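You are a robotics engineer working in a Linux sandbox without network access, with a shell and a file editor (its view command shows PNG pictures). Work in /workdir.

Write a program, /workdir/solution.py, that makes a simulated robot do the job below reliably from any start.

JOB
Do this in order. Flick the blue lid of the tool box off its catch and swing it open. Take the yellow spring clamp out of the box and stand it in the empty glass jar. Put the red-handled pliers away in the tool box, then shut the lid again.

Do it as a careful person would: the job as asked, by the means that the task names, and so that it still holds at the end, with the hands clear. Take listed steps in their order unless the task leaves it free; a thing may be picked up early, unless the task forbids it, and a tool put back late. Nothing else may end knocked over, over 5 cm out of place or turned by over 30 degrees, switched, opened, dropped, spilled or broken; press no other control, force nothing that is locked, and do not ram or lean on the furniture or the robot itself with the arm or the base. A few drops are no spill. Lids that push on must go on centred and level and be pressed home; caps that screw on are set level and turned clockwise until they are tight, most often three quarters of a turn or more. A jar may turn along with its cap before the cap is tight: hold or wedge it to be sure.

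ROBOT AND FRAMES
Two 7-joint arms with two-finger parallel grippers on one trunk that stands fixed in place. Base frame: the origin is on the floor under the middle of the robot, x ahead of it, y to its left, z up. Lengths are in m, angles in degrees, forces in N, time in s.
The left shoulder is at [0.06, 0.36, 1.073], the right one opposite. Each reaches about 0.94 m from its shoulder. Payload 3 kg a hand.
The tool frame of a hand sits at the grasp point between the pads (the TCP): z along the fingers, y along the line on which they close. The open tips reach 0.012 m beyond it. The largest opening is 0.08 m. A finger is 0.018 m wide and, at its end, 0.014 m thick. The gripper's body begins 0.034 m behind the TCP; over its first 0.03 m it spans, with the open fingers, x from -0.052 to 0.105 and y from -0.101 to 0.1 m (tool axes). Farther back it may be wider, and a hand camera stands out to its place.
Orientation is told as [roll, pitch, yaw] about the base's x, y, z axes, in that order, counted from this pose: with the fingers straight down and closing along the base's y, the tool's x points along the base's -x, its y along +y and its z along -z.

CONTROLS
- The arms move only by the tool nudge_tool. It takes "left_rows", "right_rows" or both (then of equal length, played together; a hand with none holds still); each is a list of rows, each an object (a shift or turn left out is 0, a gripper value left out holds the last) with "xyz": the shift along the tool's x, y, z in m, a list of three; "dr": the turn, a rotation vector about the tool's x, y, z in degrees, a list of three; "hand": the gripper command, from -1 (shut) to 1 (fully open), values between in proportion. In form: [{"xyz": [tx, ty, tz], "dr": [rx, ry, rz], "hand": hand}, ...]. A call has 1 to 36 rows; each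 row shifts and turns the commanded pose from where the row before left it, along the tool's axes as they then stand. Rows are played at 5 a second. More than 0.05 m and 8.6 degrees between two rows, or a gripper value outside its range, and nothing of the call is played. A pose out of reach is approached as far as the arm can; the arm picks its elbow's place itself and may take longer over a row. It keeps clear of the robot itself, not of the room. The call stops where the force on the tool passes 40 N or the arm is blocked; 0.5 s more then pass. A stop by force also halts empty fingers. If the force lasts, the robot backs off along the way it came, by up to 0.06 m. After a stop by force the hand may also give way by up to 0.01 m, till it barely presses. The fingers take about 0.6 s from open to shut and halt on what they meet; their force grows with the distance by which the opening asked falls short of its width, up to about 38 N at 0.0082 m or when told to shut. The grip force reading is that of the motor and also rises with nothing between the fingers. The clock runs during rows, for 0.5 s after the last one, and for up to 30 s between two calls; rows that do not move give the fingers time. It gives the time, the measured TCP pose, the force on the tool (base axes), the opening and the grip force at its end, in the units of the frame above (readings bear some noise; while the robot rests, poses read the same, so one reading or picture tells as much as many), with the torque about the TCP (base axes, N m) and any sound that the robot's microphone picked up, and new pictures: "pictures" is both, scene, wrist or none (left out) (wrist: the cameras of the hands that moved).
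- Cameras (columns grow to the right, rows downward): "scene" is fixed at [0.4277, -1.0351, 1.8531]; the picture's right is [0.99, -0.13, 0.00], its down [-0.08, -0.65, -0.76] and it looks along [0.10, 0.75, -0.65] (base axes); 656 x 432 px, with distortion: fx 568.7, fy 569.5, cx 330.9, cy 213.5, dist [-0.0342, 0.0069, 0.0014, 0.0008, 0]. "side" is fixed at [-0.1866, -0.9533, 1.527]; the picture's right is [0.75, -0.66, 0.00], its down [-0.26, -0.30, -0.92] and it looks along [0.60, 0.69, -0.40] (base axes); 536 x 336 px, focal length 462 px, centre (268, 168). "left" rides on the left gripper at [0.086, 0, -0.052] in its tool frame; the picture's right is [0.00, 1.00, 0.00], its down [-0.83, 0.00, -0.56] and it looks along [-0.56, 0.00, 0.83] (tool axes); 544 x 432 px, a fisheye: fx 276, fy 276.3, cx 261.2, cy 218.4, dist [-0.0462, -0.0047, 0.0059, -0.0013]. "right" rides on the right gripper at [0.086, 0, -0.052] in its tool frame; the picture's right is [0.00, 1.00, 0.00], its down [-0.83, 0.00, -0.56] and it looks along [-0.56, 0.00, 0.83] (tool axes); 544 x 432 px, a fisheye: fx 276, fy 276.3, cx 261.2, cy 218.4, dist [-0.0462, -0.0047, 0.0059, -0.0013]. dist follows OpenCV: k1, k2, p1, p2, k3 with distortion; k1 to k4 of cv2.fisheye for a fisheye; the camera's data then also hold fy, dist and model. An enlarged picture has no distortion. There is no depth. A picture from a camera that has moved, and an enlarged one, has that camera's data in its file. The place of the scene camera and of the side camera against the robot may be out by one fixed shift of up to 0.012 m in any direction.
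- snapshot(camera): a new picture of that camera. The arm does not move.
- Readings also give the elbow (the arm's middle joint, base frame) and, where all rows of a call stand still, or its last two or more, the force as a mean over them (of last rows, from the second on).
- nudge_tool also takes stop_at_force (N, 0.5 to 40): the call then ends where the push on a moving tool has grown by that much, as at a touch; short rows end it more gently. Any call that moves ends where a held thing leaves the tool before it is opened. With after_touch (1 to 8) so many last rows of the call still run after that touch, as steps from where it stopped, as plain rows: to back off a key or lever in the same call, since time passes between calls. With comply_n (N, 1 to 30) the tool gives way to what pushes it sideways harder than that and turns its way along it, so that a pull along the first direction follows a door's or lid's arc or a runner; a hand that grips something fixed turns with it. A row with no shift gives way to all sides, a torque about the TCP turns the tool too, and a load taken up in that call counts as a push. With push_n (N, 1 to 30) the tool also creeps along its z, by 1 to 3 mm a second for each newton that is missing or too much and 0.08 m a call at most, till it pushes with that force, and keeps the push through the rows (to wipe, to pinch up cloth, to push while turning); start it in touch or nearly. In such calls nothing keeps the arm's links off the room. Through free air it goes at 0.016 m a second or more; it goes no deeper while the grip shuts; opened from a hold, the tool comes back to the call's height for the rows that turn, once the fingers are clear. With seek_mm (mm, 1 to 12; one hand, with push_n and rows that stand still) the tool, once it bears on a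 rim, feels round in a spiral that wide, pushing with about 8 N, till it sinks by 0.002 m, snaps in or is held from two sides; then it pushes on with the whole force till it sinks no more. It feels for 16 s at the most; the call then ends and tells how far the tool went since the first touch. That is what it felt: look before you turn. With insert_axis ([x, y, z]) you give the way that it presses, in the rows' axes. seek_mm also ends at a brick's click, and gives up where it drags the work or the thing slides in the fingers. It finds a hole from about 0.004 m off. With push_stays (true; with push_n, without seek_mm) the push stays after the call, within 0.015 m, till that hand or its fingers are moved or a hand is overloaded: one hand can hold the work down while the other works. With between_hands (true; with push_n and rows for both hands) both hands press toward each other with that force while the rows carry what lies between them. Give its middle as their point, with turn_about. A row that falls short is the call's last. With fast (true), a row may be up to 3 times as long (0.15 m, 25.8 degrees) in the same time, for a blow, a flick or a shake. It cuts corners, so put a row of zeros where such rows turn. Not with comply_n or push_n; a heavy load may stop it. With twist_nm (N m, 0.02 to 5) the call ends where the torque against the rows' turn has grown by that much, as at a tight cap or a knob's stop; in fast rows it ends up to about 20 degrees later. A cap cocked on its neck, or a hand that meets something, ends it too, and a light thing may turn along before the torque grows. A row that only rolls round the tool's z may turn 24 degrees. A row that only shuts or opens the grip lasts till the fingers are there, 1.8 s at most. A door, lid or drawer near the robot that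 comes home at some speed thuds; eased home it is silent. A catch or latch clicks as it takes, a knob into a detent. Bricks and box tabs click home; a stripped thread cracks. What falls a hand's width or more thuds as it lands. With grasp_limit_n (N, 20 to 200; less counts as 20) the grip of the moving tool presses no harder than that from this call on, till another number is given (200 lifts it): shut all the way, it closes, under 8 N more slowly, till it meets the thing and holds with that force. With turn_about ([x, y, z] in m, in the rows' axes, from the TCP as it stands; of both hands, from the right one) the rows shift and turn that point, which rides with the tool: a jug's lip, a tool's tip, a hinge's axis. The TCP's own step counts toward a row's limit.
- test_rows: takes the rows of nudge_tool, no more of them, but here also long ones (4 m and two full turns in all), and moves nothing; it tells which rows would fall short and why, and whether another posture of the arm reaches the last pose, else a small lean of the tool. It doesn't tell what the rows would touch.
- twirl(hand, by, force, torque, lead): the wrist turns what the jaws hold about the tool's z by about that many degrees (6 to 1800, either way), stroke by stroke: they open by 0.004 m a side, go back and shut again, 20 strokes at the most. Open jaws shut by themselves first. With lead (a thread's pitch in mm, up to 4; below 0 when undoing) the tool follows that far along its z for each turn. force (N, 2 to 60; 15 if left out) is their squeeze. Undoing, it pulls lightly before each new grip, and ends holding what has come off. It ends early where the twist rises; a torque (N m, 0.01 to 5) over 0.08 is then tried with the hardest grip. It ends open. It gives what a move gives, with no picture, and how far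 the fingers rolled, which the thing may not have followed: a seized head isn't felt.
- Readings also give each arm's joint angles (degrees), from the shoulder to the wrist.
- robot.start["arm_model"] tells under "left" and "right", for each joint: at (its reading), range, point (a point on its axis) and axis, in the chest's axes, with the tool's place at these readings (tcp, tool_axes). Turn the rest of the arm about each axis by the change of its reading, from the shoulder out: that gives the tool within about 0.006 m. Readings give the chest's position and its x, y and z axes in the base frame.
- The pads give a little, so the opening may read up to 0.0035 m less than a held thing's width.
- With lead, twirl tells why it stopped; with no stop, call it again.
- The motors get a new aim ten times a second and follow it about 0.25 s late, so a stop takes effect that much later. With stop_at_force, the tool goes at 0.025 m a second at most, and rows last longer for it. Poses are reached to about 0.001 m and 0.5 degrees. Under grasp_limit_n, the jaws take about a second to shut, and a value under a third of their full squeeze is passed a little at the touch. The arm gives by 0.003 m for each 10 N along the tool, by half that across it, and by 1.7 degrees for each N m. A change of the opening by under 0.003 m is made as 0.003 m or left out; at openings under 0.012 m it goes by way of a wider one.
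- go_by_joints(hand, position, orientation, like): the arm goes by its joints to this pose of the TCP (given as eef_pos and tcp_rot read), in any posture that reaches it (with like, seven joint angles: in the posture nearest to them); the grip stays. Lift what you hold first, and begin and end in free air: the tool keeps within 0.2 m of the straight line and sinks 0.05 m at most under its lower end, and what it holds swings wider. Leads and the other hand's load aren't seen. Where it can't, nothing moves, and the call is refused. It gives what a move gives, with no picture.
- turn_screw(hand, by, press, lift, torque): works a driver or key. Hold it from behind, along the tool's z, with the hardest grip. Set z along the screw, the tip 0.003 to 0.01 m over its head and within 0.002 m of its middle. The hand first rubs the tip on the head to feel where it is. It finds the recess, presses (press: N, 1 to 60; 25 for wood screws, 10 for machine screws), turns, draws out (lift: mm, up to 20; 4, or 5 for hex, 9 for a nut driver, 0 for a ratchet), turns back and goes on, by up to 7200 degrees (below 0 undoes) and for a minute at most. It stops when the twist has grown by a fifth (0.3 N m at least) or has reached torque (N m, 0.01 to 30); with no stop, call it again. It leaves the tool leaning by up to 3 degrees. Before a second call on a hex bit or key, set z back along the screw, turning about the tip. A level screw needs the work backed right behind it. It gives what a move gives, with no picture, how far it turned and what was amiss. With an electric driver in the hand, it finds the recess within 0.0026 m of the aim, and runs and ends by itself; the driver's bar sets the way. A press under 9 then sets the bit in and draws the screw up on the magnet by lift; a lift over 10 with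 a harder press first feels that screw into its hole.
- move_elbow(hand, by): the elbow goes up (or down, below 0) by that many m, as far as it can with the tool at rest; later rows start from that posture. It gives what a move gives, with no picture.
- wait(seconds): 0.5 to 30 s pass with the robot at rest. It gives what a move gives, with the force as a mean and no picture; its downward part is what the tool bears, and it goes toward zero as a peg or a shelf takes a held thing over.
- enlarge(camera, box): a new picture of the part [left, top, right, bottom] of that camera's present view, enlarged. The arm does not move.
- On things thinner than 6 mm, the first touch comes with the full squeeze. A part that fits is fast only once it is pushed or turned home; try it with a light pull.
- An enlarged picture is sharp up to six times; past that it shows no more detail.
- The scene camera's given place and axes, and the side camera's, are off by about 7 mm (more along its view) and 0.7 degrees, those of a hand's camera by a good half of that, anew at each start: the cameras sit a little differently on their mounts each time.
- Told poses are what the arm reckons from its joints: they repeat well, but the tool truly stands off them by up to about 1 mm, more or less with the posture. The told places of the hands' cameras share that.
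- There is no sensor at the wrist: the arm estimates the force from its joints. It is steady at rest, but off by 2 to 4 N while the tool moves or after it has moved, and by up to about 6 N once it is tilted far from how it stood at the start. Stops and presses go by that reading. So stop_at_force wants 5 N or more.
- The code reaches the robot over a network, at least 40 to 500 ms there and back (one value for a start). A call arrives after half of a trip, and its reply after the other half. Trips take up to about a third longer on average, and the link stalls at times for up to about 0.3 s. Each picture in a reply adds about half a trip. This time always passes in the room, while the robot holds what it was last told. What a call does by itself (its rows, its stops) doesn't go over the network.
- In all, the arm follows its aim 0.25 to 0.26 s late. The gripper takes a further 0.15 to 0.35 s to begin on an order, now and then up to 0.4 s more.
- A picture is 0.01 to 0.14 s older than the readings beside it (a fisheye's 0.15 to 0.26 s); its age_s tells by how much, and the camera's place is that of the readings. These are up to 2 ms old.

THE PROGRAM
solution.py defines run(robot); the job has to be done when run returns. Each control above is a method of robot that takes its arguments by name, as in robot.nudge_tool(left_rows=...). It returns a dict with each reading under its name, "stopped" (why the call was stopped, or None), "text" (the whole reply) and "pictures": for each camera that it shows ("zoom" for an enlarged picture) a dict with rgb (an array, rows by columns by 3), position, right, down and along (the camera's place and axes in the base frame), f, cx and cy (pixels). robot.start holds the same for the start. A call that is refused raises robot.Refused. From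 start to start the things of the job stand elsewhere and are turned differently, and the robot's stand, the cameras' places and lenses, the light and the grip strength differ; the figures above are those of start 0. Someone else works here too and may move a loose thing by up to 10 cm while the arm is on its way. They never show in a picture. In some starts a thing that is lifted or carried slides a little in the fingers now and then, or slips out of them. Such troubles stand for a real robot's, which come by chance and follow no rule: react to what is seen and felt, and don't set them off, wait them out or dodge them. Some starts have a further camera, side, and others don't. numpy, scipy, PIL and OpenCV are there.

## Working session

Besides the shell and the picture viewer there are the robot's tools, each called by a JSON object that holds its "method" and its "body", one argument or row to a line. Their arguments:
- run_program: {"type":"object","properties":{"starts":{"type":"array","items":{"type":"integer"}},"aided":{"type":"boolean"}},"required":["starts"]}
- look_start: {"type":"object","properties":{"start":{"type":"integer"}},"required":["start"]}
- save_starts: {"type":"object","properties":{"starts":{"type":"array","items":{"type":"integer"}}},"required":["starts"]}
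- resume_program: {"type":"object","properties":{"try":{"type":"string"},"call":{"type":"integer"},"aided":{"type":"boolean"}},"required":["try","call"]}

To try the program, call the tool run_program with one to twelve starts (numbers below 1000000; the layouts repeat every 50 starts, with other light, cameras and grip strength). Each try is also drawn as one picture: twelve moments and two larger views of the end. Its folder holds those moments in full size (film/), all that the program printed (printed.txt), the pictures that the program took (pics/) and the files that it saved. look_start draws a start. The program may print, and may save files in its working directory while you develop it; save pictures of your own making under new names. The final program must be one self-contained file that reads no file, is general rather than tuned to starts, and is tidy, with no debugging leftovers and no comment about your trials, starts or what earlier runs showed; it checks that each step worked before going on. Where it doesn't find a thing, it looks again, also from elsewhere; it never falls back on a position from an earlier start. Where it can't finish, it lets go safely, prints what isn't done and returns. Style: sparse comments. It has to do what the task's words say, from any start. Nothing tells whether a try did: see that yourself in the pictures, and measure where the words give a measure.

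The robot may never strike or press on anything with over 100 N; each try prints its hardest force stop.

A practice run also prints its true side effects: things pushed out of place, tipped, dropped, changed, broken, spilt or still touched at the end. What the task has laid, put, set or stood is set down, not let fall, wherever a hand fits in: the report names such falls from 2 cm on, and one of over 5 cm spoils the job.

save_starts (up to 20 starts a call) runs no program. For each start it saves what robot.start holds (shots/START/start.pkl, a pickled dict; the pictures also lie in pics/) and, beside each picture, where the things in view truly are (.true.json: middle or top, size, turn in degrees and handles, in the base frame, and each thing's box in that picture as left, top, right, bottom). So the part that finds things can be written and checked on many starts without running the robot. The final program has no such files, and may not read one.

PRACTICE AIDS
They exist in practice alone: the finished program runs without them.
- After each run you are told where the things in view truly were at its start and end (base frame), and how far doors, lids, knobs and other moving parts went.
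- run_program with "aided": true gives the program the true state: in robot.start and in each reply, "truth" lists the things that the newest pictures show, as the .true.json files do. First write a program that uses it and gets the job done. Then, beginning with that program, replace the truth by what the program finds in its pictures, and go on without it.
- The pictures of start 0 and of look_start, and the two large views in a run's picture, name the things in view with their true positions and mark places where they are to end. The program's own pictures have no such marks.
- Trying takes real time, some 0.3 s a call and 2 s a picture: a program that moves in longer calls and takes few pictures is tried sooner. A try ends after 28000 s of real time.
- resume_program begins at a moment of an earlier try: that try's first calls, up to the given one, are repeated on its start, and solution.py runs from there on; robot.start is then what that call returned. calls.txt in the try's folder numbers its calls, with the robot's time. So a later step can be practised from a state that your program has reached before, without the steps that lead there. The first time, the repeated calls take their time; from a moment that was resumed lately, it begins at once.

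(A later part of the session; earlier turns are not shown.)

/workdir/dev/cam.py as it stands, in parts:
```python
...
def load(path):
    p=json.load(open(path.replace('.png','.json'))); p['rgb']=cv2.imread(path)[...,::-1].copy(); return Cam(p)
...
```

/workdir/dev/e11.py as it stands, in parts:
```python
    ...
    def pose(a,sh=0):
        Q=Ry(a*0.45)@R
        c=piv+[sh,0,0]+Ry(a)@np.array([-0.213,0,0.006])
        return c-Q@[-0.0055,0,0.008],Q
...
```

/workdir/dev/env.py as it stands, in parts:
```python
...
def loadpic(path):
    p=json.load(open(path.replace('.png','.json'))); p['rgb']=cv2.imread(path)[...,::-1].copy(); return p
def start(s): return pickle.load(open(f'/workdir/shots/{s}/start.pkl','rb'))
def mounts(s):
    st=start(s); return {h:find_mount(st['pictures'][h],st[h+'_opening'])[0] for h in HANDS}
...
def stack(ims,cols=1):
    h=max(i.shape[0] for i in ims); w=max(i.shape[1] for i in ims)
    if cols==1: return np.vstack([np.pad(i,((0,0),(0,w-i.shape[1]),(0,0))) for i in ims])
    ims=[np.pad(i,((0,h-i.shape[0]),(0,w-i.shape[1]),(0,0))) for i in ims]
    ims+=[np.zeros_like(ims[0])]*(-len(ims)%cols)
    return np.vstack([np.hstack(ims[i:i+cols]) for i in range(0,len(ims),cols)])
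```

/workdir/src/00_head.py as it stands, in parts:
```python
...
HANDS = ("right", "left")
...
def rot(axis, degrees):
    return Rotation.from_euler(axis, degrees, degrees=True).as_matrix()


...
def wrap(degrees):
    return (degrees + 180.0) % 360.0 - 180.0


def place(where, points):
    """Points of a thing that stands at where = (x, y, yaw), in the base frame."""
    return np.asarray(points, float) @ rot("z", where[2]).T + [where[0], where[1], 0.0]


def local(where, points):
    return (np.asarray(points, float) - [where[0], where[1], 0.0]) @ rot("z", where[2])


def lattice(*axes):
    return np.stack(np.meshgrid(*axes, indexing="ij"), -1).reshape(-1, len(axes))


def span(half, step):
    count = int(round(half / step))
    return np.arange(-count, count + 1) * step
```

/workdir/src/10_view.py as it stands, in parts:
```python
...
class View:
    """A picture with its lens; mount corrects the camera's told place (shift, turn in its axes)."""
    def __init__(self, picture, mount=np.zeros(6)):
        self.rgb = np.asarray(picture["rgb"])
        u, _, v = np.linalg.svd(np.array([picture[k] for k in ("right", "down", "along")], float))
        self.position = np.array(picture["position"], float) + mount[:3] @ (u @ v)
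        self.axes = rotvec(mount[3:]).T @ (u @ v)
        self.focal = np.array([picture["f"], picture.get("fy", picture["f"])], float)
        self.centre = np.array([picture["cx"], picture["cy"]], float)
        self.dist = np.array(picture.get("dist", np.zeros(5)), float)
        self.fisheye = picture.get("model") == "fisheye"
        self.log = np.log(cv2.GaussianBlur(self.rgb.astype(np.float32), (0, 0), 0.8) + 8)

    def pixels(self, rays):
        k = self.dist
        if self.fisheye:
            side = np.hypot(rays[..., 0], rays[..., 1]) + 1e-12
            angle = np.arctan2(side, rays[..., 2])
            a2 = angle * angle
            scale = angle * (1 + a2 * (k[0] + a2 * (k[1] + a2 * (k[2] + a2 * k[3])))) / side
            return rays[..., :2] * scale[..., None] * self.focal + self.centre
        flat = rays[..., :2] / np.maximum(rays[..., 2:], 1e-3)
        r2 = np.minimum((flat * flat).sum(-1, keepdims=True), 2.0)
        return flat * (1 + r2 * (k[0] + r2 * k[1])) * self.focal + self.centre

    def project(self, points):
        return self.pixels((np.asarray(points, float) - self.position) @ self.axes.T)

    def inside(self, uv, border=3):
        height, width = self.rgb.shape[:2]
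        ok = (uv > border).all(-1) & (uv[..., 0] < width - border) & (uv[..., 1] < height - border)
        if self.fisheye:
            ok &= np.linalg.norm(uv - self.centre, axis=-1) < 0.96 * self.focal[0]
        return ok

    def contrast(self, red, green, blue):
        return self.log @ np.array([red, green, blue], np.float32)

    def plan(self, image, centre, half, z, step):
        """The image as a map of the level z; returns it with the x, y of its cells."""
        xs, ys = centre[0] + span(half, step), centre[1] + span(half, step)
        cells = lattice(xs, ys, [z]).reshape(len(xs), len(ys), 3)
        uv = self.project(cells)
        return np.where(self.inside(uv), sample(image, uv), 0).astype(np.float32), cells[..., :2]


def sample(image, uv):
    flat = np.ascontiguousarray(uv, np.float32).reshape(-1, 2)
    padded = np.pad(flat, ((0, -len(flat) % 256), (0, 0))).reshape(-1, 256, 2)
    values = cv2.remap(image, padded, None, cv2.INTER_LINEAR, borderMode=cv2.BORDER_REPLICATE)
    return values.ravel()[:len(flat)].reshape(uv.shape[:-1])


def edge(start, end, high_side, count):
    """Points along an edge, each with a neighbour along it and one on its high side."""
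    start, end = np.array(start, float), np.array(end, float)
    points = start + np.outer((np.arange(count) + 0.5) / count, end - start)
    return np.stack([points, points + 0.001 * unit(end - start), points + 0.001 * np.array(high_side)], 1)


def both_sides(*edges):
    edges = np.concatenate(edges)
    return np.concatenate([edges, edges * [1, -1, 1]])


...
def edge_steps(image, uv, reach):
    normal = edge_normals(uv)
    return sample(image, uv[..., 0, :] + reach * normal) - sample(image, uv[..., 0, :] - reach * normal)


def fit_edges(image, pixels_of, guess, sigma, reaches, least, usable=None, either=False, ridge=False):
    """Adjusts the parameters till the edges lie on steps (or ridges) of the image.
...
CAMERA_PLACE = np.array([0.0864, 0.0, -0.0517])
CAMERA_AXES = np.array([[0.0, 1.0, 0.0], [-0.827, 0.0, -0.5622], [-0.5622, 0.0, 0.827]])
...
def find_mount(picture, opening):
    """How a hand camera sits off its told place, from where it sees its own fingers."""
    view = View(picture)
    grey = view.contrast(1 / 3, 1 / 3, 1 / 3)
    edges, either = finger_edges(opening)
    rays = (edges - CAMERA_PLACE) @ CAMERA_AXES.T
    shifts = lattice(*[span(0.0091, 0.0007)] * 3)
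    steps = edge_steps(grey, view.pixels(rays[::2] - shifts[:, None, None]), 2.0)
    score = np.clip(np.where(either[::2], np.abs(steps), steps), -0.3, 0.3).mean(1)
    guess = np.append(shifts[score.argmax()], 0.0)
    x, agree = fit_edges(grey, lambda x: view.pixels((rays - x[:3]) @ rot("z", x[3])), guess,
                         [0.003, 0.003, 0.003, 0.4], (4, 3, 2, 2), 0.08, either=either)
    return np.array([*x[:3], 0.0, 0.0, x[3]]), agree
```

View /workdir/pics/m.png

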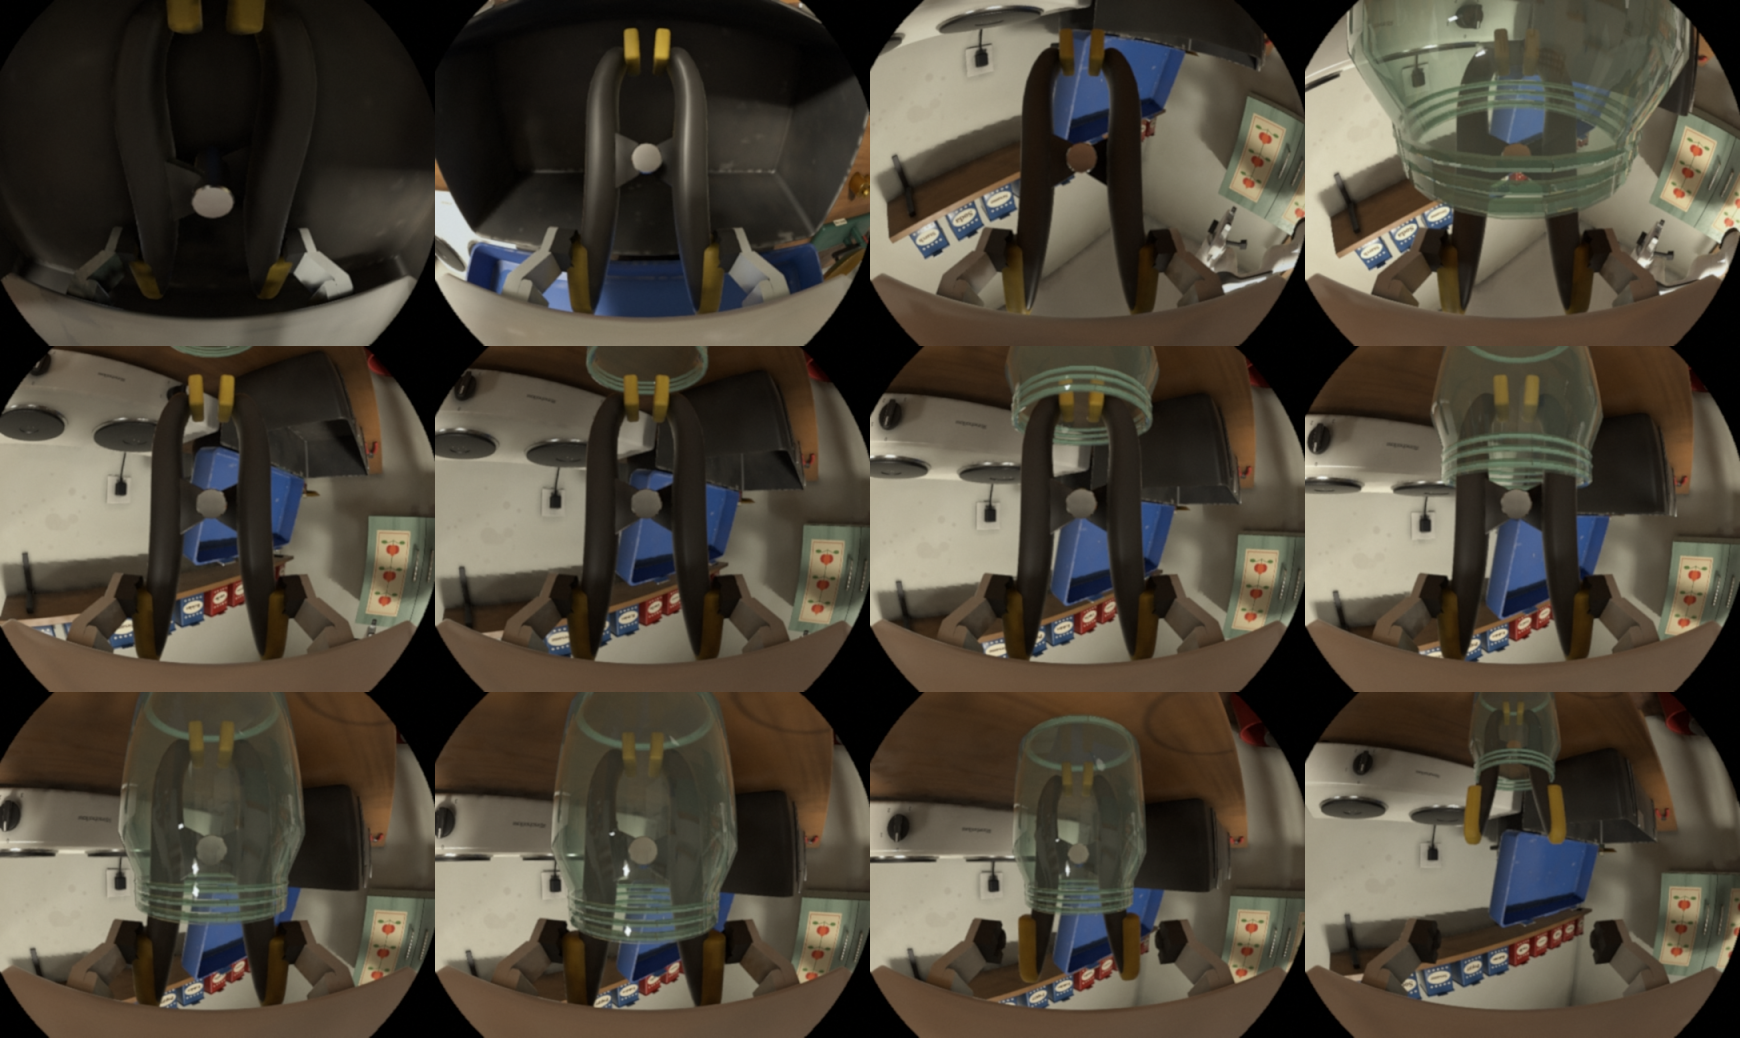

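```bash
cd /workdir && python - <<'E'
import re
s=open('src/10_view.py').read()
s=s.replace('''        self.log = np.log(cv2.GaussianBlur(self.rgb.astype(np.float32), (0, 0), 0.8) + 8)
''','''        self.log = np.log(cv2.GaussianBlur(self.rgb.astype(np.float32), (0, 0), 0.8) + 8)
        self.open = np.zeros(self.rgb.shape[:2], np.float32)
        self.open[3:-3, 3:-3] = 1
        if self.fisheye:
            rows, columns = np.indices(self.open.shape)
            self.open *= np.hypot(columns - self.centre[0], rows - self.centre[1]) < 0.96 * self.focal[0]

    def mask_gripper(self, pose, opening):
        def outline(points):
            return self.project(pose[0] + np.array(points) @ pose[1].T).round().astype(np.int32)

        for side in (-1, 1):
            tip = lattice([-0.011, 0.011], side * (opening / 2 + np.array([-0.002, 0.016])), [0.014, -0.005])
            root = lattice([-0.013, 0.013], side * (opening / 2 + np.array([0.005, 0.031])), [-0.02, -0.034])
            cv2.fillConvexPoly(self.open, cv2.convexHull(outline(np.vstack([tip, root]))), 0)
        body = outline(lattice([0.03], span(0.1, 0.01), [-0.033]))
        cv2.fillPoly(self.open, [np.vstack([body, [[body[-1, 0], 2000], [body[0, 0], 2000]]]).astype(np.int32)], 0)
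''')
a=s.index('    def inside(self'); b=s.index('    def contrast')
s=s[:a]+'''    def shows(self, uv):
        return sample(self.open, uv) > 0.5

'''+s[b:]
a=s.index('    def plan(self'); b=s.index('def sample(')
s=s[:a].rstrip()+'\n\n\n'+s[b:]
s=s.replace('''    shifts = lattice(*[span(0.0091, 0.0007)] * 3)''','''    shifts = lattice(span(0.0091, 0.0007), span(0.0091, 0.0007), span(0.013, 0.001))''')
open('src/10_view.py','w').write(s)
E
cat >> dev/env.py <<'E'
def tool_pose(view):
    """tool pose from the told camera place"""
    R=view.axes.T@CAMERA_AXES
    u,_,v=np.linalg.svd(R); R=u@v
    return view.position-R@CAMERA_PLACE,R
_m={}
def wview(path,s,opening=0.08):
    h='left' if 'left' in path else 'right'
    if s not in _m: _m[s]=mounts(s)
    p=loadpic(path); pose=tool_pose(View(p)); v=View(p,_m[s][h]); v.mask_gripper(pose,opening); v.pose=pose; return v
def draw(v,pts=None,scale=2,gain=1.0,mask=False,col=(0,255,0),im=None):
    if im is None:
        im=np.clip(255*(v.rgb[...,::-1]/255.*gain)**0.7,0,255).astype(np.uint8)
        if mask: im=(im*(0.5+0.5*v.open[...,None])).astype(np.uint8)
        im=cv2.resize(im,None,fx=scale,fy=scale,interpolation=cv2.INTER_CUBIC)
    if pts is not None:
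        for u in v.project(np.reshape(pts,(-1,3))):
            if np.abs(u).max()<2000: cv2.circle(im,tuple(((u+0.5)*scale-0.5).round().astype(int).tolist()),1,col,-1)
    return im
E
cat > /tmp/t.py <<'E'
exec(open('/workdir/dev/env.py').read())
ims=[]
for p,o in (('004_start0/pics/007_right.png',0.08),('004_start0/pics/011_right.png',0.0),('020_start0/pics/093_left.png',0.0),('020_start0/pics/096_left.png',0.0)):
    v=wview('/workdir/runs/'+p,0,o); ims.append(draw(v,mask=True,scale=1.4)); print(v.pose[0])
cv2.imwrite('/workdir/pics/m.png',stack(ims,2))
E
python /tmp/t.py
```

```text
[0.52   0.0002 0.9306]
[0.5199 0.0002 0.9306]
[0.6197 0.0498 1.0998]
[0.6661 0.0501 1.0001]
```

View /workdir/pics/m.png

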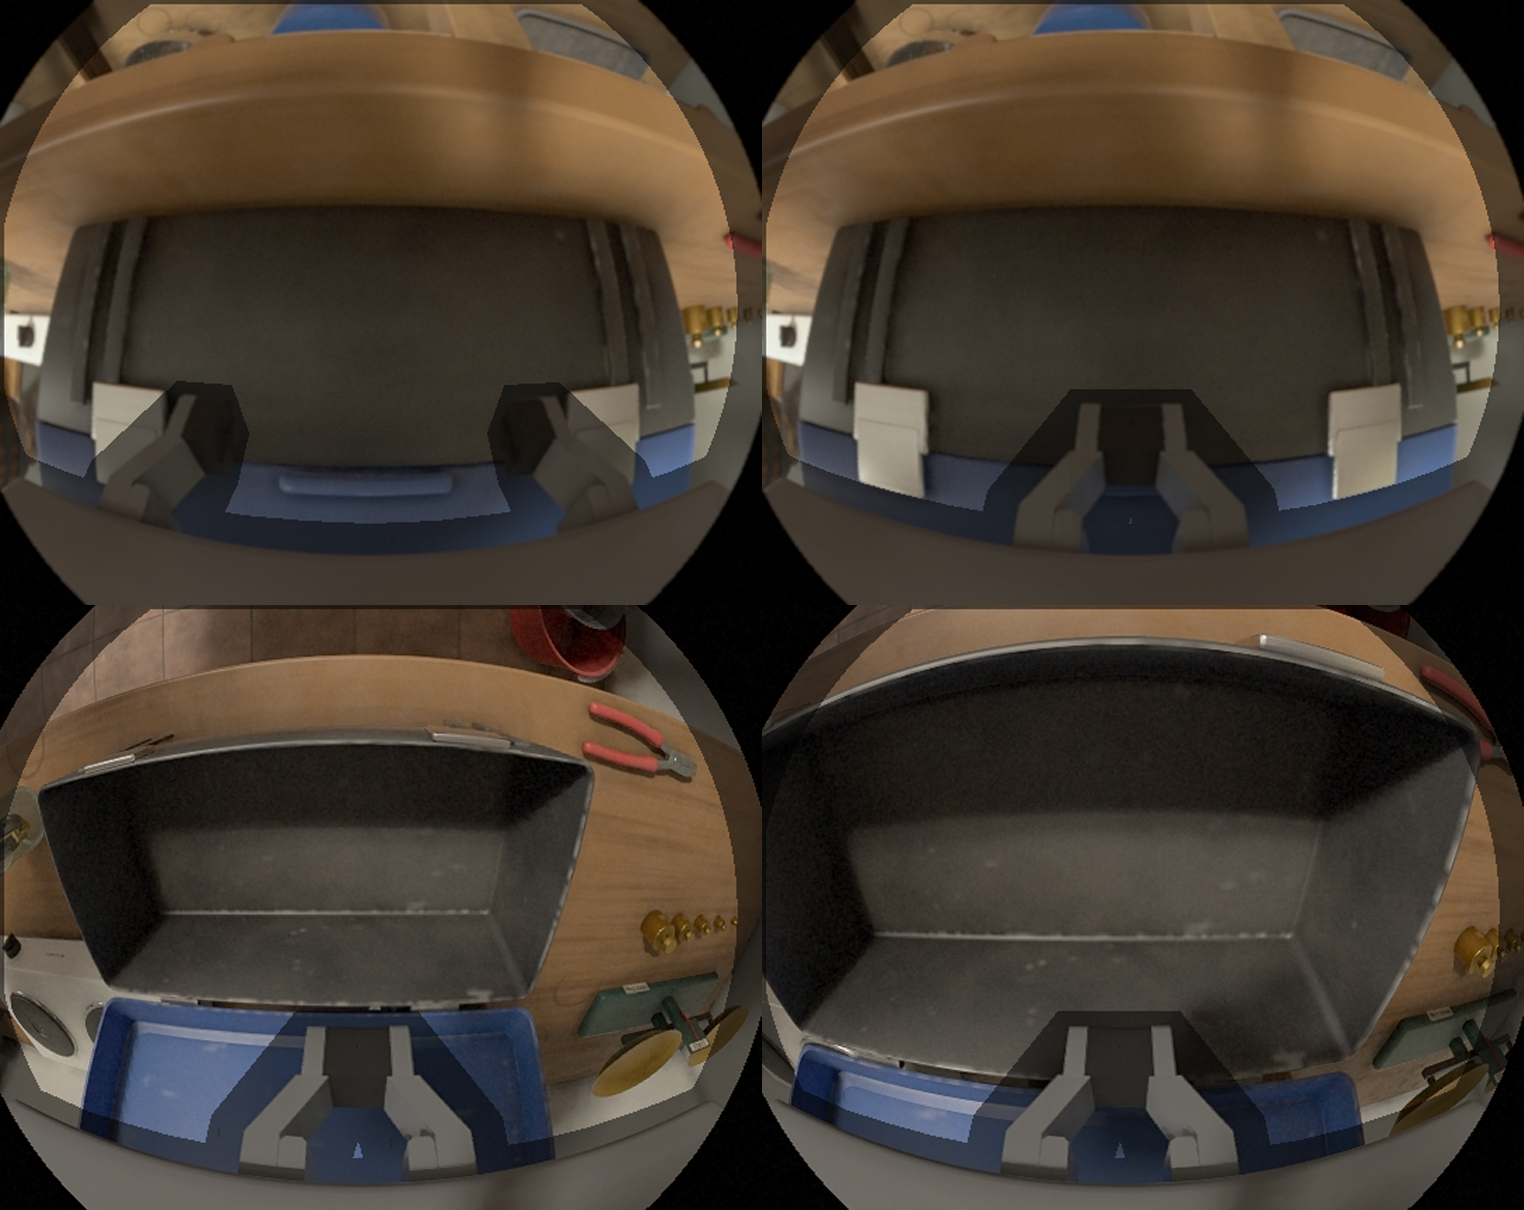

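```bash
cd /workdir && python - <<'E'
s=open('src/10_view.py').read()
s=s.replace("lattice([-0.011, 0.011], side * (opening / 2 + np.array([-0.002, 0.016])), [0.014, -0.005])","lattice([-0.01, 0.01], side * (opening / 2 + np.array([-0.002, 0.016])), [0.013, -0.005])")
s=s.replace("lattice([-0.013, 0.013], side * (opening / 2 + np.array([0.005, 0.031])), [-0.02, -0.034])","lattice([-0.011, 0.011], side * (opening / 2 + np.array([0.005, 0.029])), [-0.02, -0.034])")
s=s.replace("lattice([0.03], span(0.1, 0.01), [-0.033])","lattice([0.022], span(0.1, 0.01), [-0.034])")
s=s.replace('''def edge(start, end''','''def best_fit(score, trials, steps, rounds=4):
    """The best of the trials, refined on ever finer lattices, and its score."""
    for k in range(rounds + 1):
        values = np.concatenate([score(part) for part in np.array_split(trials, len(trials) // 4000 + 1)])
        best = trials[values.argmax()]
        trials = best + lattice(*[span(2, 1) * step / 2 ** (k + 1) for step in steps])
    return best, values.max()


def edge(start, end''')
open('src/10_view.py','w').write(s)
s=open('src/00_head.py').read()
s=s.replace('''def place(where, points):
    """Points of a thing that stands at where = (x, y, yaw), in the base frame."""
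    return np.asarray(points, float) @ rot("z", where[2]).T + [where[0], where[1], 0.0]
''','''def place(where, points):
    """Points of a thing that stands at where = (x, y, yaw), in the base frame; takes many wheres too."""
    where, points = np.asarray(where, float), np.asarray(points, float)
    x, y, yaw = (where[..., k].reshape(where.shape[:-1] + (1,) * (points.ndim - 1)) for k in range(3))
    cos, sin = np.cos(np.radians(yaw)), np.sin(np.radians(yaw))
    ahead, left, up = np.moveaxis(points, -1, 0)
    return np.stack(np.broadcast_arrays(x + cos * ahead - sin * left, y + sin * ahead + cos * left, up), -1)
''')
open('src/00_head.py','w').write(s)
E
cat > src/20_find.py <<'E'
# ---------------------------------------------------------------- the box
# Its frame: x from the catch to the hinge, origin on the floor under its middle.

HINGE = np.array([0.106, 0.0, 0.944])
TAB = np.array([-0.213, 0.0, 0.006])
BOX_FLOOR, BOX_RIM, WIDE_OPEN = 0.824, 0.943, 105.0
BLUE, RED, YELLOW, GREEN = (-1, 0, 1), (1, -2, 1), (-1, 2, -1), (-1, 1, 0)

PLATE_EDGES = both_sides(edge([-0.2147, 0.094, 0.004], [-0.2147, 0.094, 0.019], [0, -1, 0], 6),
                         edge([-0.2147, 0.130, 0.004], [-0.2147, 0.130, 0.019], [0, 1, 0], 6),
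                         edge([-0.2147, 0.097, 0.021], [-0.2147, 0.127, 0.021], [0, 0, 1], 8))
SEAM_EDGES = both_sides(edge([-0.2095, 0.04, 0.0005], [-0.2095, 0.086, 0.0005], [0, 0, 1], 6),
                        edge([-0.2095, 0.145, 0.0005], [-0.2095, 0.18, 0.0005], [0, 0, 1], 4))
SKIRT_EDGES = both_sides(edge([-0.19, 0.197, 0], [-0.02, 0.197, 0], [0, -1, 0], 8))
RIM_EDGES = both_sides(edge([-0.085, 0.196, BOX_RIM], [0.085, 0.196, BOX_RIM], [0, -1, 0], 12),
                       edge([-0.1005, 0.0, BOX_RIM], [-0.1005, 0.08, BOX_RIM], [1, 0, 0], 8),
                       edge([-0.1005, 0.15, BOX_RIM], [-0.1005, 0.18, BOX_RIM], [1, 0, 0], 4))
NO_EDGES = np.zeros((0, 3, 3))
FROM_FRONT = (NO_EDGES, np.concatenate([PLATE_EDGES, SEAM_EDGES]))
FROM_ABOVE = (RIM_EDGES, SKIRT_EDGES)
OVER_OPEN_LID = (NO_EDGES, np.concatenate([PLATE_EDGES, SKIRT_EDGES]))


def on_lid(points, angle):
    return HINGE + np.asarray(points) @ rot("y", angle).T


def find_shut_box(views):
    """Roughly where the box stands, from the blue of its lid."""
    inner = lattice(span(0.088, 0.022), span(0.18, 0.03), [0.975])
    inner = inner[(np.abs(inner[:, :2]) > [0.08, 0.17]).any(1)]
    outer = inner * [0.116 / 0.088, 0.21 / 0.18, 1]
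    masks = [cv2.GaussianBlur(np.clip(view.contrast(*BLUE) * 3, 0, 1), (0, 0), 1.5) for view in views]

    def score(trials):
        total = 0
        for view, mask in zip(views, masks):
            uv_in, uv_out = view.project(place(trials, inner)), view.project(place(trials, outer))
            total = total + ((sample(mask, uv_in) - sample(mask, uv_out)) * view.shows(uv_in)).mean(1)
        return total / len(views)

    trials = lattice(0.55 + span(0.35, 0.025), span(0.8, 0.025), span(90, 15))
    trials = trials[np.abs(np.degrees(np.arctan2(trials[:, 1], trials[:, 0])) - trials[:, 2]) < 45]
    return best_fit(score, trials, [0.025, 0.025, 15])


def fit_box(view, where, angle, edges, reach):
    """The box's place and its lid's angle, and how well the picture agrees."""
    image = view.contrast(*BLUE)
    smooth = cv2.GaussianBlur(image, (0, 0), 2)

    def points(lid_angle):
        return np.concatenate([edges[0], on_lid(edges[1], lid_angle)])

    def score(trials):
        uv = view.project(place(trials, points(angle)))
        return (np.clip(edge_steps(smooth, uv, 4.0), -0.4, 0.4) * view.shows(uv[..., 0, :])).mean(1)

    step = 0.004 if reach < 0.05 else 0.006
    trials = where + lattice(span(reach, step), span(reach, step), span(4 + 80 * reach, 2))
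    rough, _ = best_fit(score, trials, [step, step, 2], 1)
    x, agree = fit_edges(image, lambda x: view.project(place(x[:3], points(x[3]))), [*rough, angle],
                         [0.01, 0.01, 3, 0.4 if len(edges[0]) else 3], (12, 8, 5, 3, 3), 0.15, view.shows)
    return x[:3], x[3], agree


# ---------------------------------------------------------------- the jar

JAR_RIM, JAR_FLOOR = 0.932, 0.828


def ring(radius, z, count):
    turn = np.linspace(0, 2 * np.pi, count, endpoint=False)
    return np.stack([radius * np.cos(turn), radius * np.sin(turn), np.full(count, z)], -1)


def find_jar(view, trials, step):
    """The best of these places for the jar, from the green rings at its neck and foot."""
    green = view.contrast(*GREEN)
    size = 0.003 * view.focal[0] / np.linalg.norm([*trials.mean(0), JAR_RIM] - view.position)
    ridges = np.clip(cv2.GaussianBlur(green, (0, 0), max(0.4 * size, 0.5)) - cv2.GaussianBlur(green, (0, 0), 2 * size), -0.15, 0.15)
    rings = np.vstack([ring(0.032, 0.931, 36), ring(0.0335, 0.922, 24), ring(0.039, 0.824, 24)])

    def score(trials):
        uv = view.project(rings + np.pad(trials, ((0, 0), (0, 1)))[:, None])
        shown = view.shows(uv)
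        return (sample(ridges, uv) * shown).sum(1) / np.maximum(shown.sum(1), 30)

    return best_fit(score, trials, [step, step], 3)


# ---------------------------------------------------------------- the pliers and the clamp
# Their frames: x toward the jaws, origin where the fingers hold them.

def stripe(path, count, aside):
    """Points along a coloured part, and points to both sides of it."""
    path = np.array(path, float)
    x = np.linspace(path[0, 0], path[-1, 0], count)
    line = np.stack([x, np.interp(x, *path.T), np.zeros(count)], -1)
    return line, np.vstack([line + [0, aside, 0], line - [0, aside, 0]])


def mirrored(points):
    return np.vstack([points, np.array(points) * [1, -1, 1]])


HANDLE, BY_HANDLE = stripe([[-0.066, 0.02], [-0.015, 0.019], [0.029, 0.013]], 12, 0.0115)
PLIERS_MARKS = (mirrored(HANDLE), mirrored(np.vstack([BY_HANDLE, [[-0.077, 0.02, 0], [0.04, 0.011, 0]] * 3])))
SLEEVE, BY_SLEEVE = stripe([[-0.038, 0.0395], [0.004, 0.0345]], 6, 0.009)
PAD, BY_PAD = stripe([[0.091, 0.004], [0.105, 0.004]], 4, 0.008)
CLAMP_MARKS = (mirrored(np.vstack([SLEEVE, PAD])),
               mirrored(np.vstack([BY_SLEEVE, BY_PAD[:4], [[0.112, 0.004, 0], [0.083, 0.004, 0], [0.012, 0.034, 0]] * 2])))


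def colour_mask(view, colour):
    return cv2.GaussianBlur(np.clip((view.contrast(*colour) - 0.25) / 0.45, 0, 1), (0, 0), 1.0)


def mark_score(view, mask, coloured, plain):
    uv = view.project(coloured)
    return (sample(mask, uv) * view.shows(uv)).mean(-1) - sample(mask, view.project(plain)).mean(-1)


def find_lying(view, colour, marks, z, spots):
    """Where a tool with coloured parts lies flat at the level z, over one of the spots."""
    mask = colour_mask(view, colour)
    coloured, plain = (points + [0, 0, z] for points in marks)
    uv = view.project(np.column_stack([spots, np.full(len(spots), z)]))
    hits = spots[(sample(mask, uv) > 0.4) & view.shows(uv)]
    if not len(hits):
        return None, 0.0
    hits = hits[::len(hits) // 400 + 1]
    yaws = np.arange(0, 360, 8.0)
    anchors = coloured[:len(coloured) // 2:3]
    offsets = place(np.column_stack([0 * yaws, 0 * yaws, yaws]), anchors)
    offsets[..., 2] = -yaws[:, None]
    trials = (np.pad(hits, ((0, 0), (0, 1)))[:, None, None] - offsets).reshape(-1, 3)
    return best_fit(lambda t: mark_score(view, mask, place(t, coloured), place(t, plain)), trials, [0.006, 0.006, 6])
E
cat > /tmp/t.py <<'E'
exec(open('/workdir/dev/env.py').read())
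def truth(s):
    d={}
    for f in glob.glob(f'/workdir/shots/{s}/pics/*.true.json'):
        for t in json.load(open(f))['things']: d[t['name']]=t
    return d
import os
M=pickle.load(open('/workdir/dev/mounts.pkl','rb')) if os.path.exists('/workdir/dev/mounts.pkl') else {s:mounts(s) for s in range(50)}
pickle.dump(M,open('/workdir/dev/mounts.pkl','wb'))
for s in range(50):
    st=start(s); T=truth(s); vs=[]
    for h in HANDS:
        v=View(st['pictures'][h],M[s][h]); v.mask_gripper(tool_pose(View(st['pictures'][h])),0.08); vs.append(v)
    t=time.time(); w,sc=find_shut_box(vs); t1=time.time()-t
    ax=T['tool box lid']['axis']; yaw=np.degrees(np.arctan2(-ax[0],ax[1])); c=place([*T['tool box lid']['pivot'][:2],yaw],[-0.106,0,0])
    spots=place(w,lattice(np.arange(-0.17,0.12,0.004),np.arange(-0.7,0.75,0.004),[0]))[:,:2]
    t=time.time(); J=[find_jar(v,spots[::1],0.004) for v in vs]; t2=time.time()-t
    t=time.time(); P=[find_lying(v,RED,PLIERS_MARKS,0.832,spots) for v in vs]; t3=time.time()-t
    jt=np.array(T['preserving jar']['centre'][:2]); pt=T['pliers']
    print(s,'box',((w-[*c[:2],yaw])*[1000,1000,1]).round(1),round(sc,2),'jar',[(((j-jt)*1000).round(0).tolist(),round(float(q),3)) for j,q in J],
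      'pl',[None if p is None else ((local([*pt['centre'][:2],pt['yaw']],[*p[:2],0])[:2]*1000).round(0).tolist(),round(float(wrap(p[2]-pt['yaw']))),round(float(q),2)) for p,q in P],np.round([t1,t2,t3],1))
E
python /tmp/t.py
```

```text
0 box [  2.8 -10.9   0. ] 0.66 jar [([-3.0, 1.0], 0.061), ([-3.0, -2.0], 0.063)] pl [([-15.0, 9.0], 0, 0.73), ([-19.0, 7.0], 0, 0.86)] [0.1 0.3 0.3]
1 box [ 1.2  3.1 -0.9] 0.84 jar [([-2.0, -1.0], 0.077), ([-4.0, 3.0], 0.032)] pl [([-8.0, 1.0], -1, 0.67), ([-16.0, 6.0], 1, 0.86)] [0.1 0.3 0.3]
2 box [-0.3  0.   0. ] 0.7 jar [([-6.0, 1.0], 0.066), ([48.0, -146.0], 0.074)] pl [([-7.0, 14.0], 8, 0.18), ([-10.0, 9.0], -1, 0.85)] [0.1 0.3 0.2]
3 box [13.8  1.6 -0.9] 0.62 jar [([-5.0, 3.0], 0.067), ([-3.0, 9.0], 0.045)] pl [([-2.0, 8.0], 2, 0.5), ([-11.0, 5.0], 0, 0.74)] [0.1 0.3 0.3]
4 box [-11.2   1.6   2.8] 0.66 jar [([-4.0, 2.0], 0.059), ([0.0, 9.0], 0.04)] pl [([-8.0, 12.0], 0, 0.38), ([-5.0, 5.0], 0, 0.79)] [0.1 0.3 0.3]
5 box [ 4.4  0.  -1.9] 0.81 jar [([-0.0, -1.0], 0.063), ([-5.0, 10.0], 0.06)] pl [([-21.0, -5.0], 1, 0.48), ([-20.0, 11.0], 1, 0.91)] [0.1 0.3 0.3]
6 box [1.2 1.6 0. ] 0.76 jar [([-1.0, 1.0], 0.058), ([-2.0, 8.0], 0.057)] pl [([-12.0, 4.0], -1, 0.58), ([-16.0, 4.0], 1, 0.78)] [0.1 0.3 0.3]
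7 box [-5.   1.6  0.9] 0.74 jar [([-6.0, 4.0], 0.069), ([-2.0, 8.0], 0.059)] pl [([-24.0, 13.0], 1, 0.35), ([-16.0, 6.0], 0, 0.84)] [0.1 0.3 0.2]
8 box [ 1.2 -1.6 -0.9] 0.84 jar [([-3.0, -1.0], 0.078), ([24.0, -129.0], 0.049)] pl [([-21.0, 11.0], -2, 0.68), ([-14.0, 9.0], -1, 0.89)] [0.1 0.3 0.3]
9 box [4.4 3.1 0.9] 0.67 jar [([-2.0, -2.0], 0.068), ([0.0, 1.0], 0.056)] pl [([-24.0, 15.0], -1, 0.76), ([-18.0, 7.0], -1, 0.86)] [0.1 0.3 0.3]
10 box [ 1.2 -9.4  0. ] 0.77 jar [([-0.0, -0.0], 0.08), ([-7.0, -2.0], 0.057)] pl [([-52.0, 7.0], 13, 0.22), ([-22.0, 6.0], -1, 0.88)] [0.1 0.3 0.2]
11 box [ 2.8 -7.8  0. ] 0.71 jar [([-0.0, 1.0], 0.08), ([41.0, -147.0], 0.064)] pl [([-5.0, 8.0], 1, 0.53), ([-12.0, 6.0], 0, 0.8)] [0.1 0.3 0.2]
12 box [-0.3  4.7  0. ] 0.69 jar [([-4.0, 3.0], 0.066), ([-5.0, 4.0], 0.049)] pl [None, ([-9.0, 9.0], 0, 0.82)] [0.1 0.3 0.2]
13 box [-0.3  1.6  0.9] 0.69 jar [([-3.0, 1.0], 0.071), ([1.0, 10.0], 0.06)] pl [([-9.0, 3.0], 1, 0.7), ([-15.0, 7.0], 1, 0.83)] [0.1 0.3 0.3]
14 box [1.2 1.6 0. ] 0.78 jar [([-2.0, 2.0], 0.07), ([-3.0, 6.0], 0.059)] pl [([-18.0, 1.0], 2, 0.25), ([-17.0, 5.0], 1, 0.76)] [0.1 0.3 0.2]
15 box [ 4.4 -7.8 -0.9] 0.72 jar [([1.0, 1.0], 0.069), ([33.0, -142.0], 0.049)] pl [([-9.0, 11.0], 0, 0.42), ([-13.0, 9.0], 0, 0.85)] [0.1 0.3 0.2]
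16 box [ 2.8 -4.7  0. ] 0.75 jar [([2.0, -2.0], 0.069), ([-29.0, 152.0], 0.029)] pl [([-24.0, 1.0], 0, 0.75), ([-16.0, 10.0], 0, 0.9)] [0.1 0.3 0.3]
17 box [2.8 7.8 0. ] 0.74 jar [([1.0, 2.0], 0.065), ([15.0, -129.0], 0.053)] pl [([-18.0, 8.0], 1, 0.55), ([-20.0, 7.0], 0, 0.9)] [0.1 0.3 0.3]
18 box [-1.9 -1.6  0. ] 0.87 jar [([-6.0, -3.0], 0.082), ([-4.0, 10.0], 0.031)] pl [([0.0, 17.0], 0, 0.51), ([-8.0, 5.0], 0, 0.81)] [0.1 0.3 0.3]
19 box [-15.9   3.1  -0.9] 0.67 jar [([-2.0, 1.0], 0.075), ([-2.0, 11.0], 0.061)] pl [([-28.0, 4.0], 3, 0.48), ([-21.0, 11.0], 0, 0.85)] [0.1 0.3 0.3]
20 box [  1.2 -10.9   0. ] 0.64 jar [([-1.0, 1.0], 0.072), ([-1.0, -2.0], 0.065)] pl [([-21.0, 8.0], 1, 0.71), ([-19.0, 5.0], 0, 0.89)] [0.1 0.3 0.3]
21 box [-3.4  1.6  0. ] 0.72 jar [([-2.0, -0.0], 0.063), ([-6.0, 7.0], 0.058)] pl [([-22.0, 12.0], 0, 0.71), ([-17.0, 14.0], 0, 0.86)] [0.1 0.3 0.3]
22 box [-11.2   1.6   3.8] 0.66 jar [([-1.0, 4.0], 0.062), ([-2.0, 7.0], 0.062)] pl [([-15.0, 1.0], -1, 0.62), ([-14.0, 1.0], 0, 0.84)] [0.1 0.3 0.3]
23 box [-6.6 -1.6 -0.9] 0.75 jar [([-2.0, -7.0], 0.064), ([-4.0, 7.0], 0.058)] pl [([-1.0, 16.0], 0, 0.55), ([-12.0, 2.0], 0, 0.79)] [0.1 0.3 0.3]
24 box [-1.9  0.  -0.9] 0.85 jar [([-6.0, -2.0], 0.078), ([-2.0, 5.0], 0.067)] pl [([-28.0, 7.0], 1, 0.59), ([-18.0, 9.0], 1, 0.88)] [0.1 0.3 0.3]
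25 box [ 4.4 -4.7 -0.9] 0.72 jar [([-0.0, -0.0], 0.08), ([-3.0, 7.0], 0.064)] pl [([-109.0, 8.0], -178, 0.19), ([-15.0, 13.0], 0, 0.83)] [0.1 0.3 0.2]
26 box [-0.3  3.1 -0.9] 0.76 jar [([-5.0, -0.0], 0.07), ([13.0, -122.0], 0.067)] pl [([-14.0, 18.0], -4, 0.37), ([-17.0, 9.0], 0, 0.8)] [0.1 0.3 0.4]
27 box [12.2 -6.3 -4.7] 0.61 jar [([0.0, 2.0], 0.06), ([-2.0, -2.0], 0.054)] pl [([-58.0, 9.0], 180, 0.58), ([-61.0, 10.0], 179, 0.65)] [0.1 0.3 0.2]
28 box [-17.5   1.6   0. ] 0.64 jar [([-6.0, 4.0], 0.066), ([-2.0, 3.0], 0.061)] pl [([-15.0, -6.0], -2, 0.53), ([-11.0, 4.0], 0, 0.71)] [0.1 0.3 0.4]
29 box [-0.3 -3.1  0. ] 0.82 jar [([-4.0, -3.0], 0.063), ([-38.0, 779.0], 0.023)] pl [([-5.0, 17.0], 0, 0.55), ([-8.0, 4.0], 0, 0.9)] [0.1 0.3 0.3]
30 box [-1.9  1.6  0. ] 0.76 jar [([-3.0, -0.0], 0.066), ([-3.0, 2.0], 0.063)] pl [([-17.0, -4.0], -5, 0.44), ([-13.0, 1.0], 1, 0.82)] [0.1 0.3 0.3]
31 box [2.8 7.8 0.9] 0.68 jar [([5.0, 1.0], 0.062), ([18.0, 238.0], 0.029)] pl [([-11.0, 13.0], 1, 0.38), ([-10.0, 12.0], -1, 0.86)] [0.1 0.3 0.3]
32 box [ 9.1 -3.1 -3.8] 0.66 jar [([-4.0, -3.0], 0.071), ([-3.0, -1.0], 0.061)] pl [([-18.0, -6.0], 1, 0.52), ([-15.0, 3.0], 0, 0.86)] [0.1 0.3 0.3]
33 box [-8.1  4.7  0. ] 0.67 jar [([-8.0, 3.0], 0.071), ([-4.0, -2.0], 0.057)] pl [([-25.0, -3.0], -1, 0.39), ([-16.0, 3.0], 0, 0.78)] [0.1 0.3 0.3]
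34 box [-12.8  -1.6   1.9] 0.65 jar [([-1.0, 1.0], 0.06), ([-6.0, 3.0], 0.054)] pl [([-16.0, 13.0], -2, 0.51), ([-14.0, 14.0], -1, 0.71)] [0.1 0.3 0.4]
35 box [ 5.9  0.  -2.8] 0.67 jar [([-5.0, -0.0], 0.07), ([-3.0, 8.0], 0.067)] pl [([-59.0, 44.0], -179, 0.31), ([-17.0, 14.0], 0, 0.9)] [0.1 0.3 0.2]
36 box [-11.2  -4.7   1.9] 0.66 jar [([-4.0, -1.0], 0.068), ([0.0, 1.0], 0.064)] pl [([-9.0, 16.0], -2, 0.38), ([-12.0, 10.0], 0, 0.85)] [0.1 0.3 0.3]
37 box [20.  -7.8 -0.9] 0.6 jar [([3.0, -2.0], 0.066), ([3.0, 2.0], 0.052)] pl [([-9.0, 5.0], -2, 0.46), ([-16.0, 4.0], 1, 0.79)] [0.1 0.3 0.3]
38 box [18.4  1.6 -0.9] 0.64 jar [([-2.0, -0.0], 0.067), ([-1.0, 8.0], 0.048)] pl [([-61.0, 9.0], 179, 0.59), ([-55.0, 10.0], 178, 0.62)] [0.1 0.3 0.1]
39 box [ 1.2 -1.6  0. ] 0.67 jar [([0.0, -3.0], 0.062), ([47.0, -149.0], 0.079)] pl [([-15.0, -1.0], 1, 0.54), ([-17.0, 7.0], 0, 0.9)] [0.1 0.3 0.4]
40 box [ 2.8 -6.2  0. ] 0.71 jar [([-1.0, -6.0], 0.067), ([-1.0, 1.0], 0.036)] pl [([-9.0, -7.0], 1, 0.44), ([-15.0, 5.0], 0, 0.86)] [0.1 0.3 0.4]
41 box [ 9.1  0.  -2.8] 0.7 jar [([-2.0, -3.0], 0.072), ([-1.0, 6.0], 0.055)] pl [([-11.0, -4.0], 0, 0.5), ([-18.0, 4.0], 2, 0.79)] [0.1 0.3 0.4]
42 box [18.4 -6.2 -1.9] 0.61 jar [([-0.0, 3.0], 0.065), ([-4.0, 5.0], 0.054)] pl [([-14.0, 8.0], 1, 0.66), ([-15.0, 4.0], 0, 0.77)] [0.1 0.3 0.3]
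43 box [ 9.  -1.8  0. ] 0.71 jar [([506.0, 572.0], 0.046), ([679.0, 779.0], 0.02)] pl [([-9.0, 15.0], 3, 0.38), ([4.0, 9.0], 1, 0.44)] [0.1 0.3 0.2]
44 box [-1.9 -4.7  0. ] 0.74 jar [([-2.0, -2.0], 0.072), ([-5.0, 4.0], 0.057)] pl [([-9.0, 5.0], 0, 0.72), ([-16.0, 2.0], 1, 0.88)] [0.1 0.3 0.3]
45 box [ 2.8 -4.7  0. ] 0.72 jar [([-0.0, 0.0], 0.076), ([-1.0, 6.0], 0.063)] pl [None, ([-13.0, 7.0], 0, 0.75)] [0.1 0.3 0.1]
46 box [-0.3  0.   0. ] 0.77 jar [([-2.0, 1.0], 0.065), ([47.0, -147.0], 0.068)] pl [([-23.0, 5.0], 1, 0.54), ([-17.0, 7.0], 0, 0.92)] [0.1 0.3 0.3]
47 box [ 2.8 -7.8 -0.9] 0.62 jar [([0.0, 3.0], 0.059), ([-4.0, 3.0], 0.051)] pl [([-11.0, 10.0], 0, 0.58), ([-18.0, 10.0], 0, 0.9)] [0.1 0.3 0.3]
48 box [10.6 -3.1 -3.8] 0.64 jar [([-1.0, -0.0], 0.071), ([-2.0, 3.0], 0.062)] pl [([-9.0, 15.0], 1, 0.41), ([-7.0, 9.0], 0, 0.71)] [0.1 0.3 0.3]
49 box [ 1.2 -6.2  0. ] 0.7 jar [([-2.0, 0.0], 0.073), ([0.0, 7.0], 0.05)] pl [([17.0, 10.0], -11, 0.06), ([-16.0, 12.0], 0, 0.87)] [0.1 0.3 0.2]
```

```bash
cd /workdir && cat > /tmp/t.py <<'E'
exec(open('/workdir/dev/env.py').read())
ims=[]
for p,o,w,a,E in (('004_start0/pics/003_right.png',0.08,(0.68,0,0),0,FROM_FRONT),('004_start0/pics/011_right.png',0.0,(0.68,0,0),0,FROM_FRONT),
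   ('015_start0/pics/014_right.png',0.08,(0.685,0,0),2.4,FROM_FRONT),('015_start0/pics/033_right.png',0.08,(0.666,-0.001,0),105,OVER_OPEN_LID),
   ('020_start0/pics/093_left.png',0.0,(0.666,-0.001,0),105,FROM_ABOVE),('020_start0/pics/096_left.png',0.0,(0.666,-0.001,0),105,FROM_ABOVE)):
    v=wview('/workdir/runs/'+p,0,o)
    for d,r in (((0.012,-0.01,3),0.025),((0.06,-0.07,-6),0.11)):
        t=time.time(); f,b,ag=fit_box(v,np.add(w,d),a,E,r); print(p,((f-w)*[1000,1000,1]).round(1),round(b,1),round(ag,2),round(time.time()-t,1))
    ims.append(draw(v,place(f,np.concatenate([E[0],on_lid(E[1],b)]))[:,0],scale=1.2))
for p in ('016_start0/pics/044_right.png','016_start0/pics/047_right.png'):
    v=wview('/workdir/runs/'+p,0,0.08)
    w,sc=find_lying(v,YELLOW,CLAMP_MARKS,0.841,place((0.666,0,0),lattice(span(0.09,0.003),span(0.19,0.003),[0]))[:,:2]); print(w,sc,v.pose[0])
    im=draw(v,place(w,CLAMP_MARKS[0]+[0,0,0.841]),scale=1.2,gain=2); ims.append(draw(v,place(w,CLAMP_MARKS[1]+[0,0,0.841]),scale=1.2,im=im,col=(0,0,255)))
v=wview('/workdir/runs/020_start0/pics/110_left.png',0,0.08)
w,sc=find_lying(v,RED,PLIERS_MARKS,0.832,lattice(0.58+span(0.09,0.003),0.35+span(0.19,0.003))); print(w,sc,v.pose[0])
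im=draw(v,place(w,PLIERS_MARKS[0]+[0,0,0.832]),scale=1.2); ims.append(draw(v,place(w,PLIERS_MARKS[1]+[0,0,0.832]),scale=1.2,im=im,col=(255,0,0)))
cv2.imwrite('/workdir/pics/m.png',stack(ims,3))
E
python /tmp/t.py
```

```text
004_start0/pics/003_right.png [-5.2 -0.3 -0.2] 0.4 1.0 0.0
004_start0/pics/003_right.png [-5.2 -0.4 -0.2] 0.3 1.0 0.4
004_start0/pics/011_right.png [-3.4 -0.9  2.8] -0.5 0.66 0.0
004_start0/pics/011_right.png [-3.5 -1.   3.3] -0.6 0.64 0.4
015_start0/pics/014_right.png [ 0.8 -4.5 -0.1] 3.1 0.59 0.0
015_start0/pics/014_right.png [ 0.8 -4.5 -0.1] 3.1 0.59 0.4
015_start0/pics/033_right.png [ 2.1  3.2 -0.4] 105.0 0.73 0.0
015_start0/pics/033_right.png [ 2.   3.3 -0.4] 105.0 0.73 0.4
020_start0/pics/093_left.png [-6.6  0.5 -0.5] 105.0 0.57 0.0
020_start0/pics/093_left.png [-6.6  0.5 -0.5] 105.0 0.6 0.4
020_start0/pics/096_left.png [-1.8  0.9 -0.6] 105.0 0.81 0.0
020_start0/pics/096_left.png [-1.8  0.9 -0.6] 105.0 0.81 0.4
[  0.6956  -0.0009 179.375 ] 0.85367405 [ 0.6898 -0.0008  1.0003]
[  0.694   -0.0007 179.875 ] 0.8972661 [ 0.6896 -0.0006  0.9007]
[ 0.5529  0.3286 86.125 ] 0.9987523 [0.5551 0.3289 1.0008]
```

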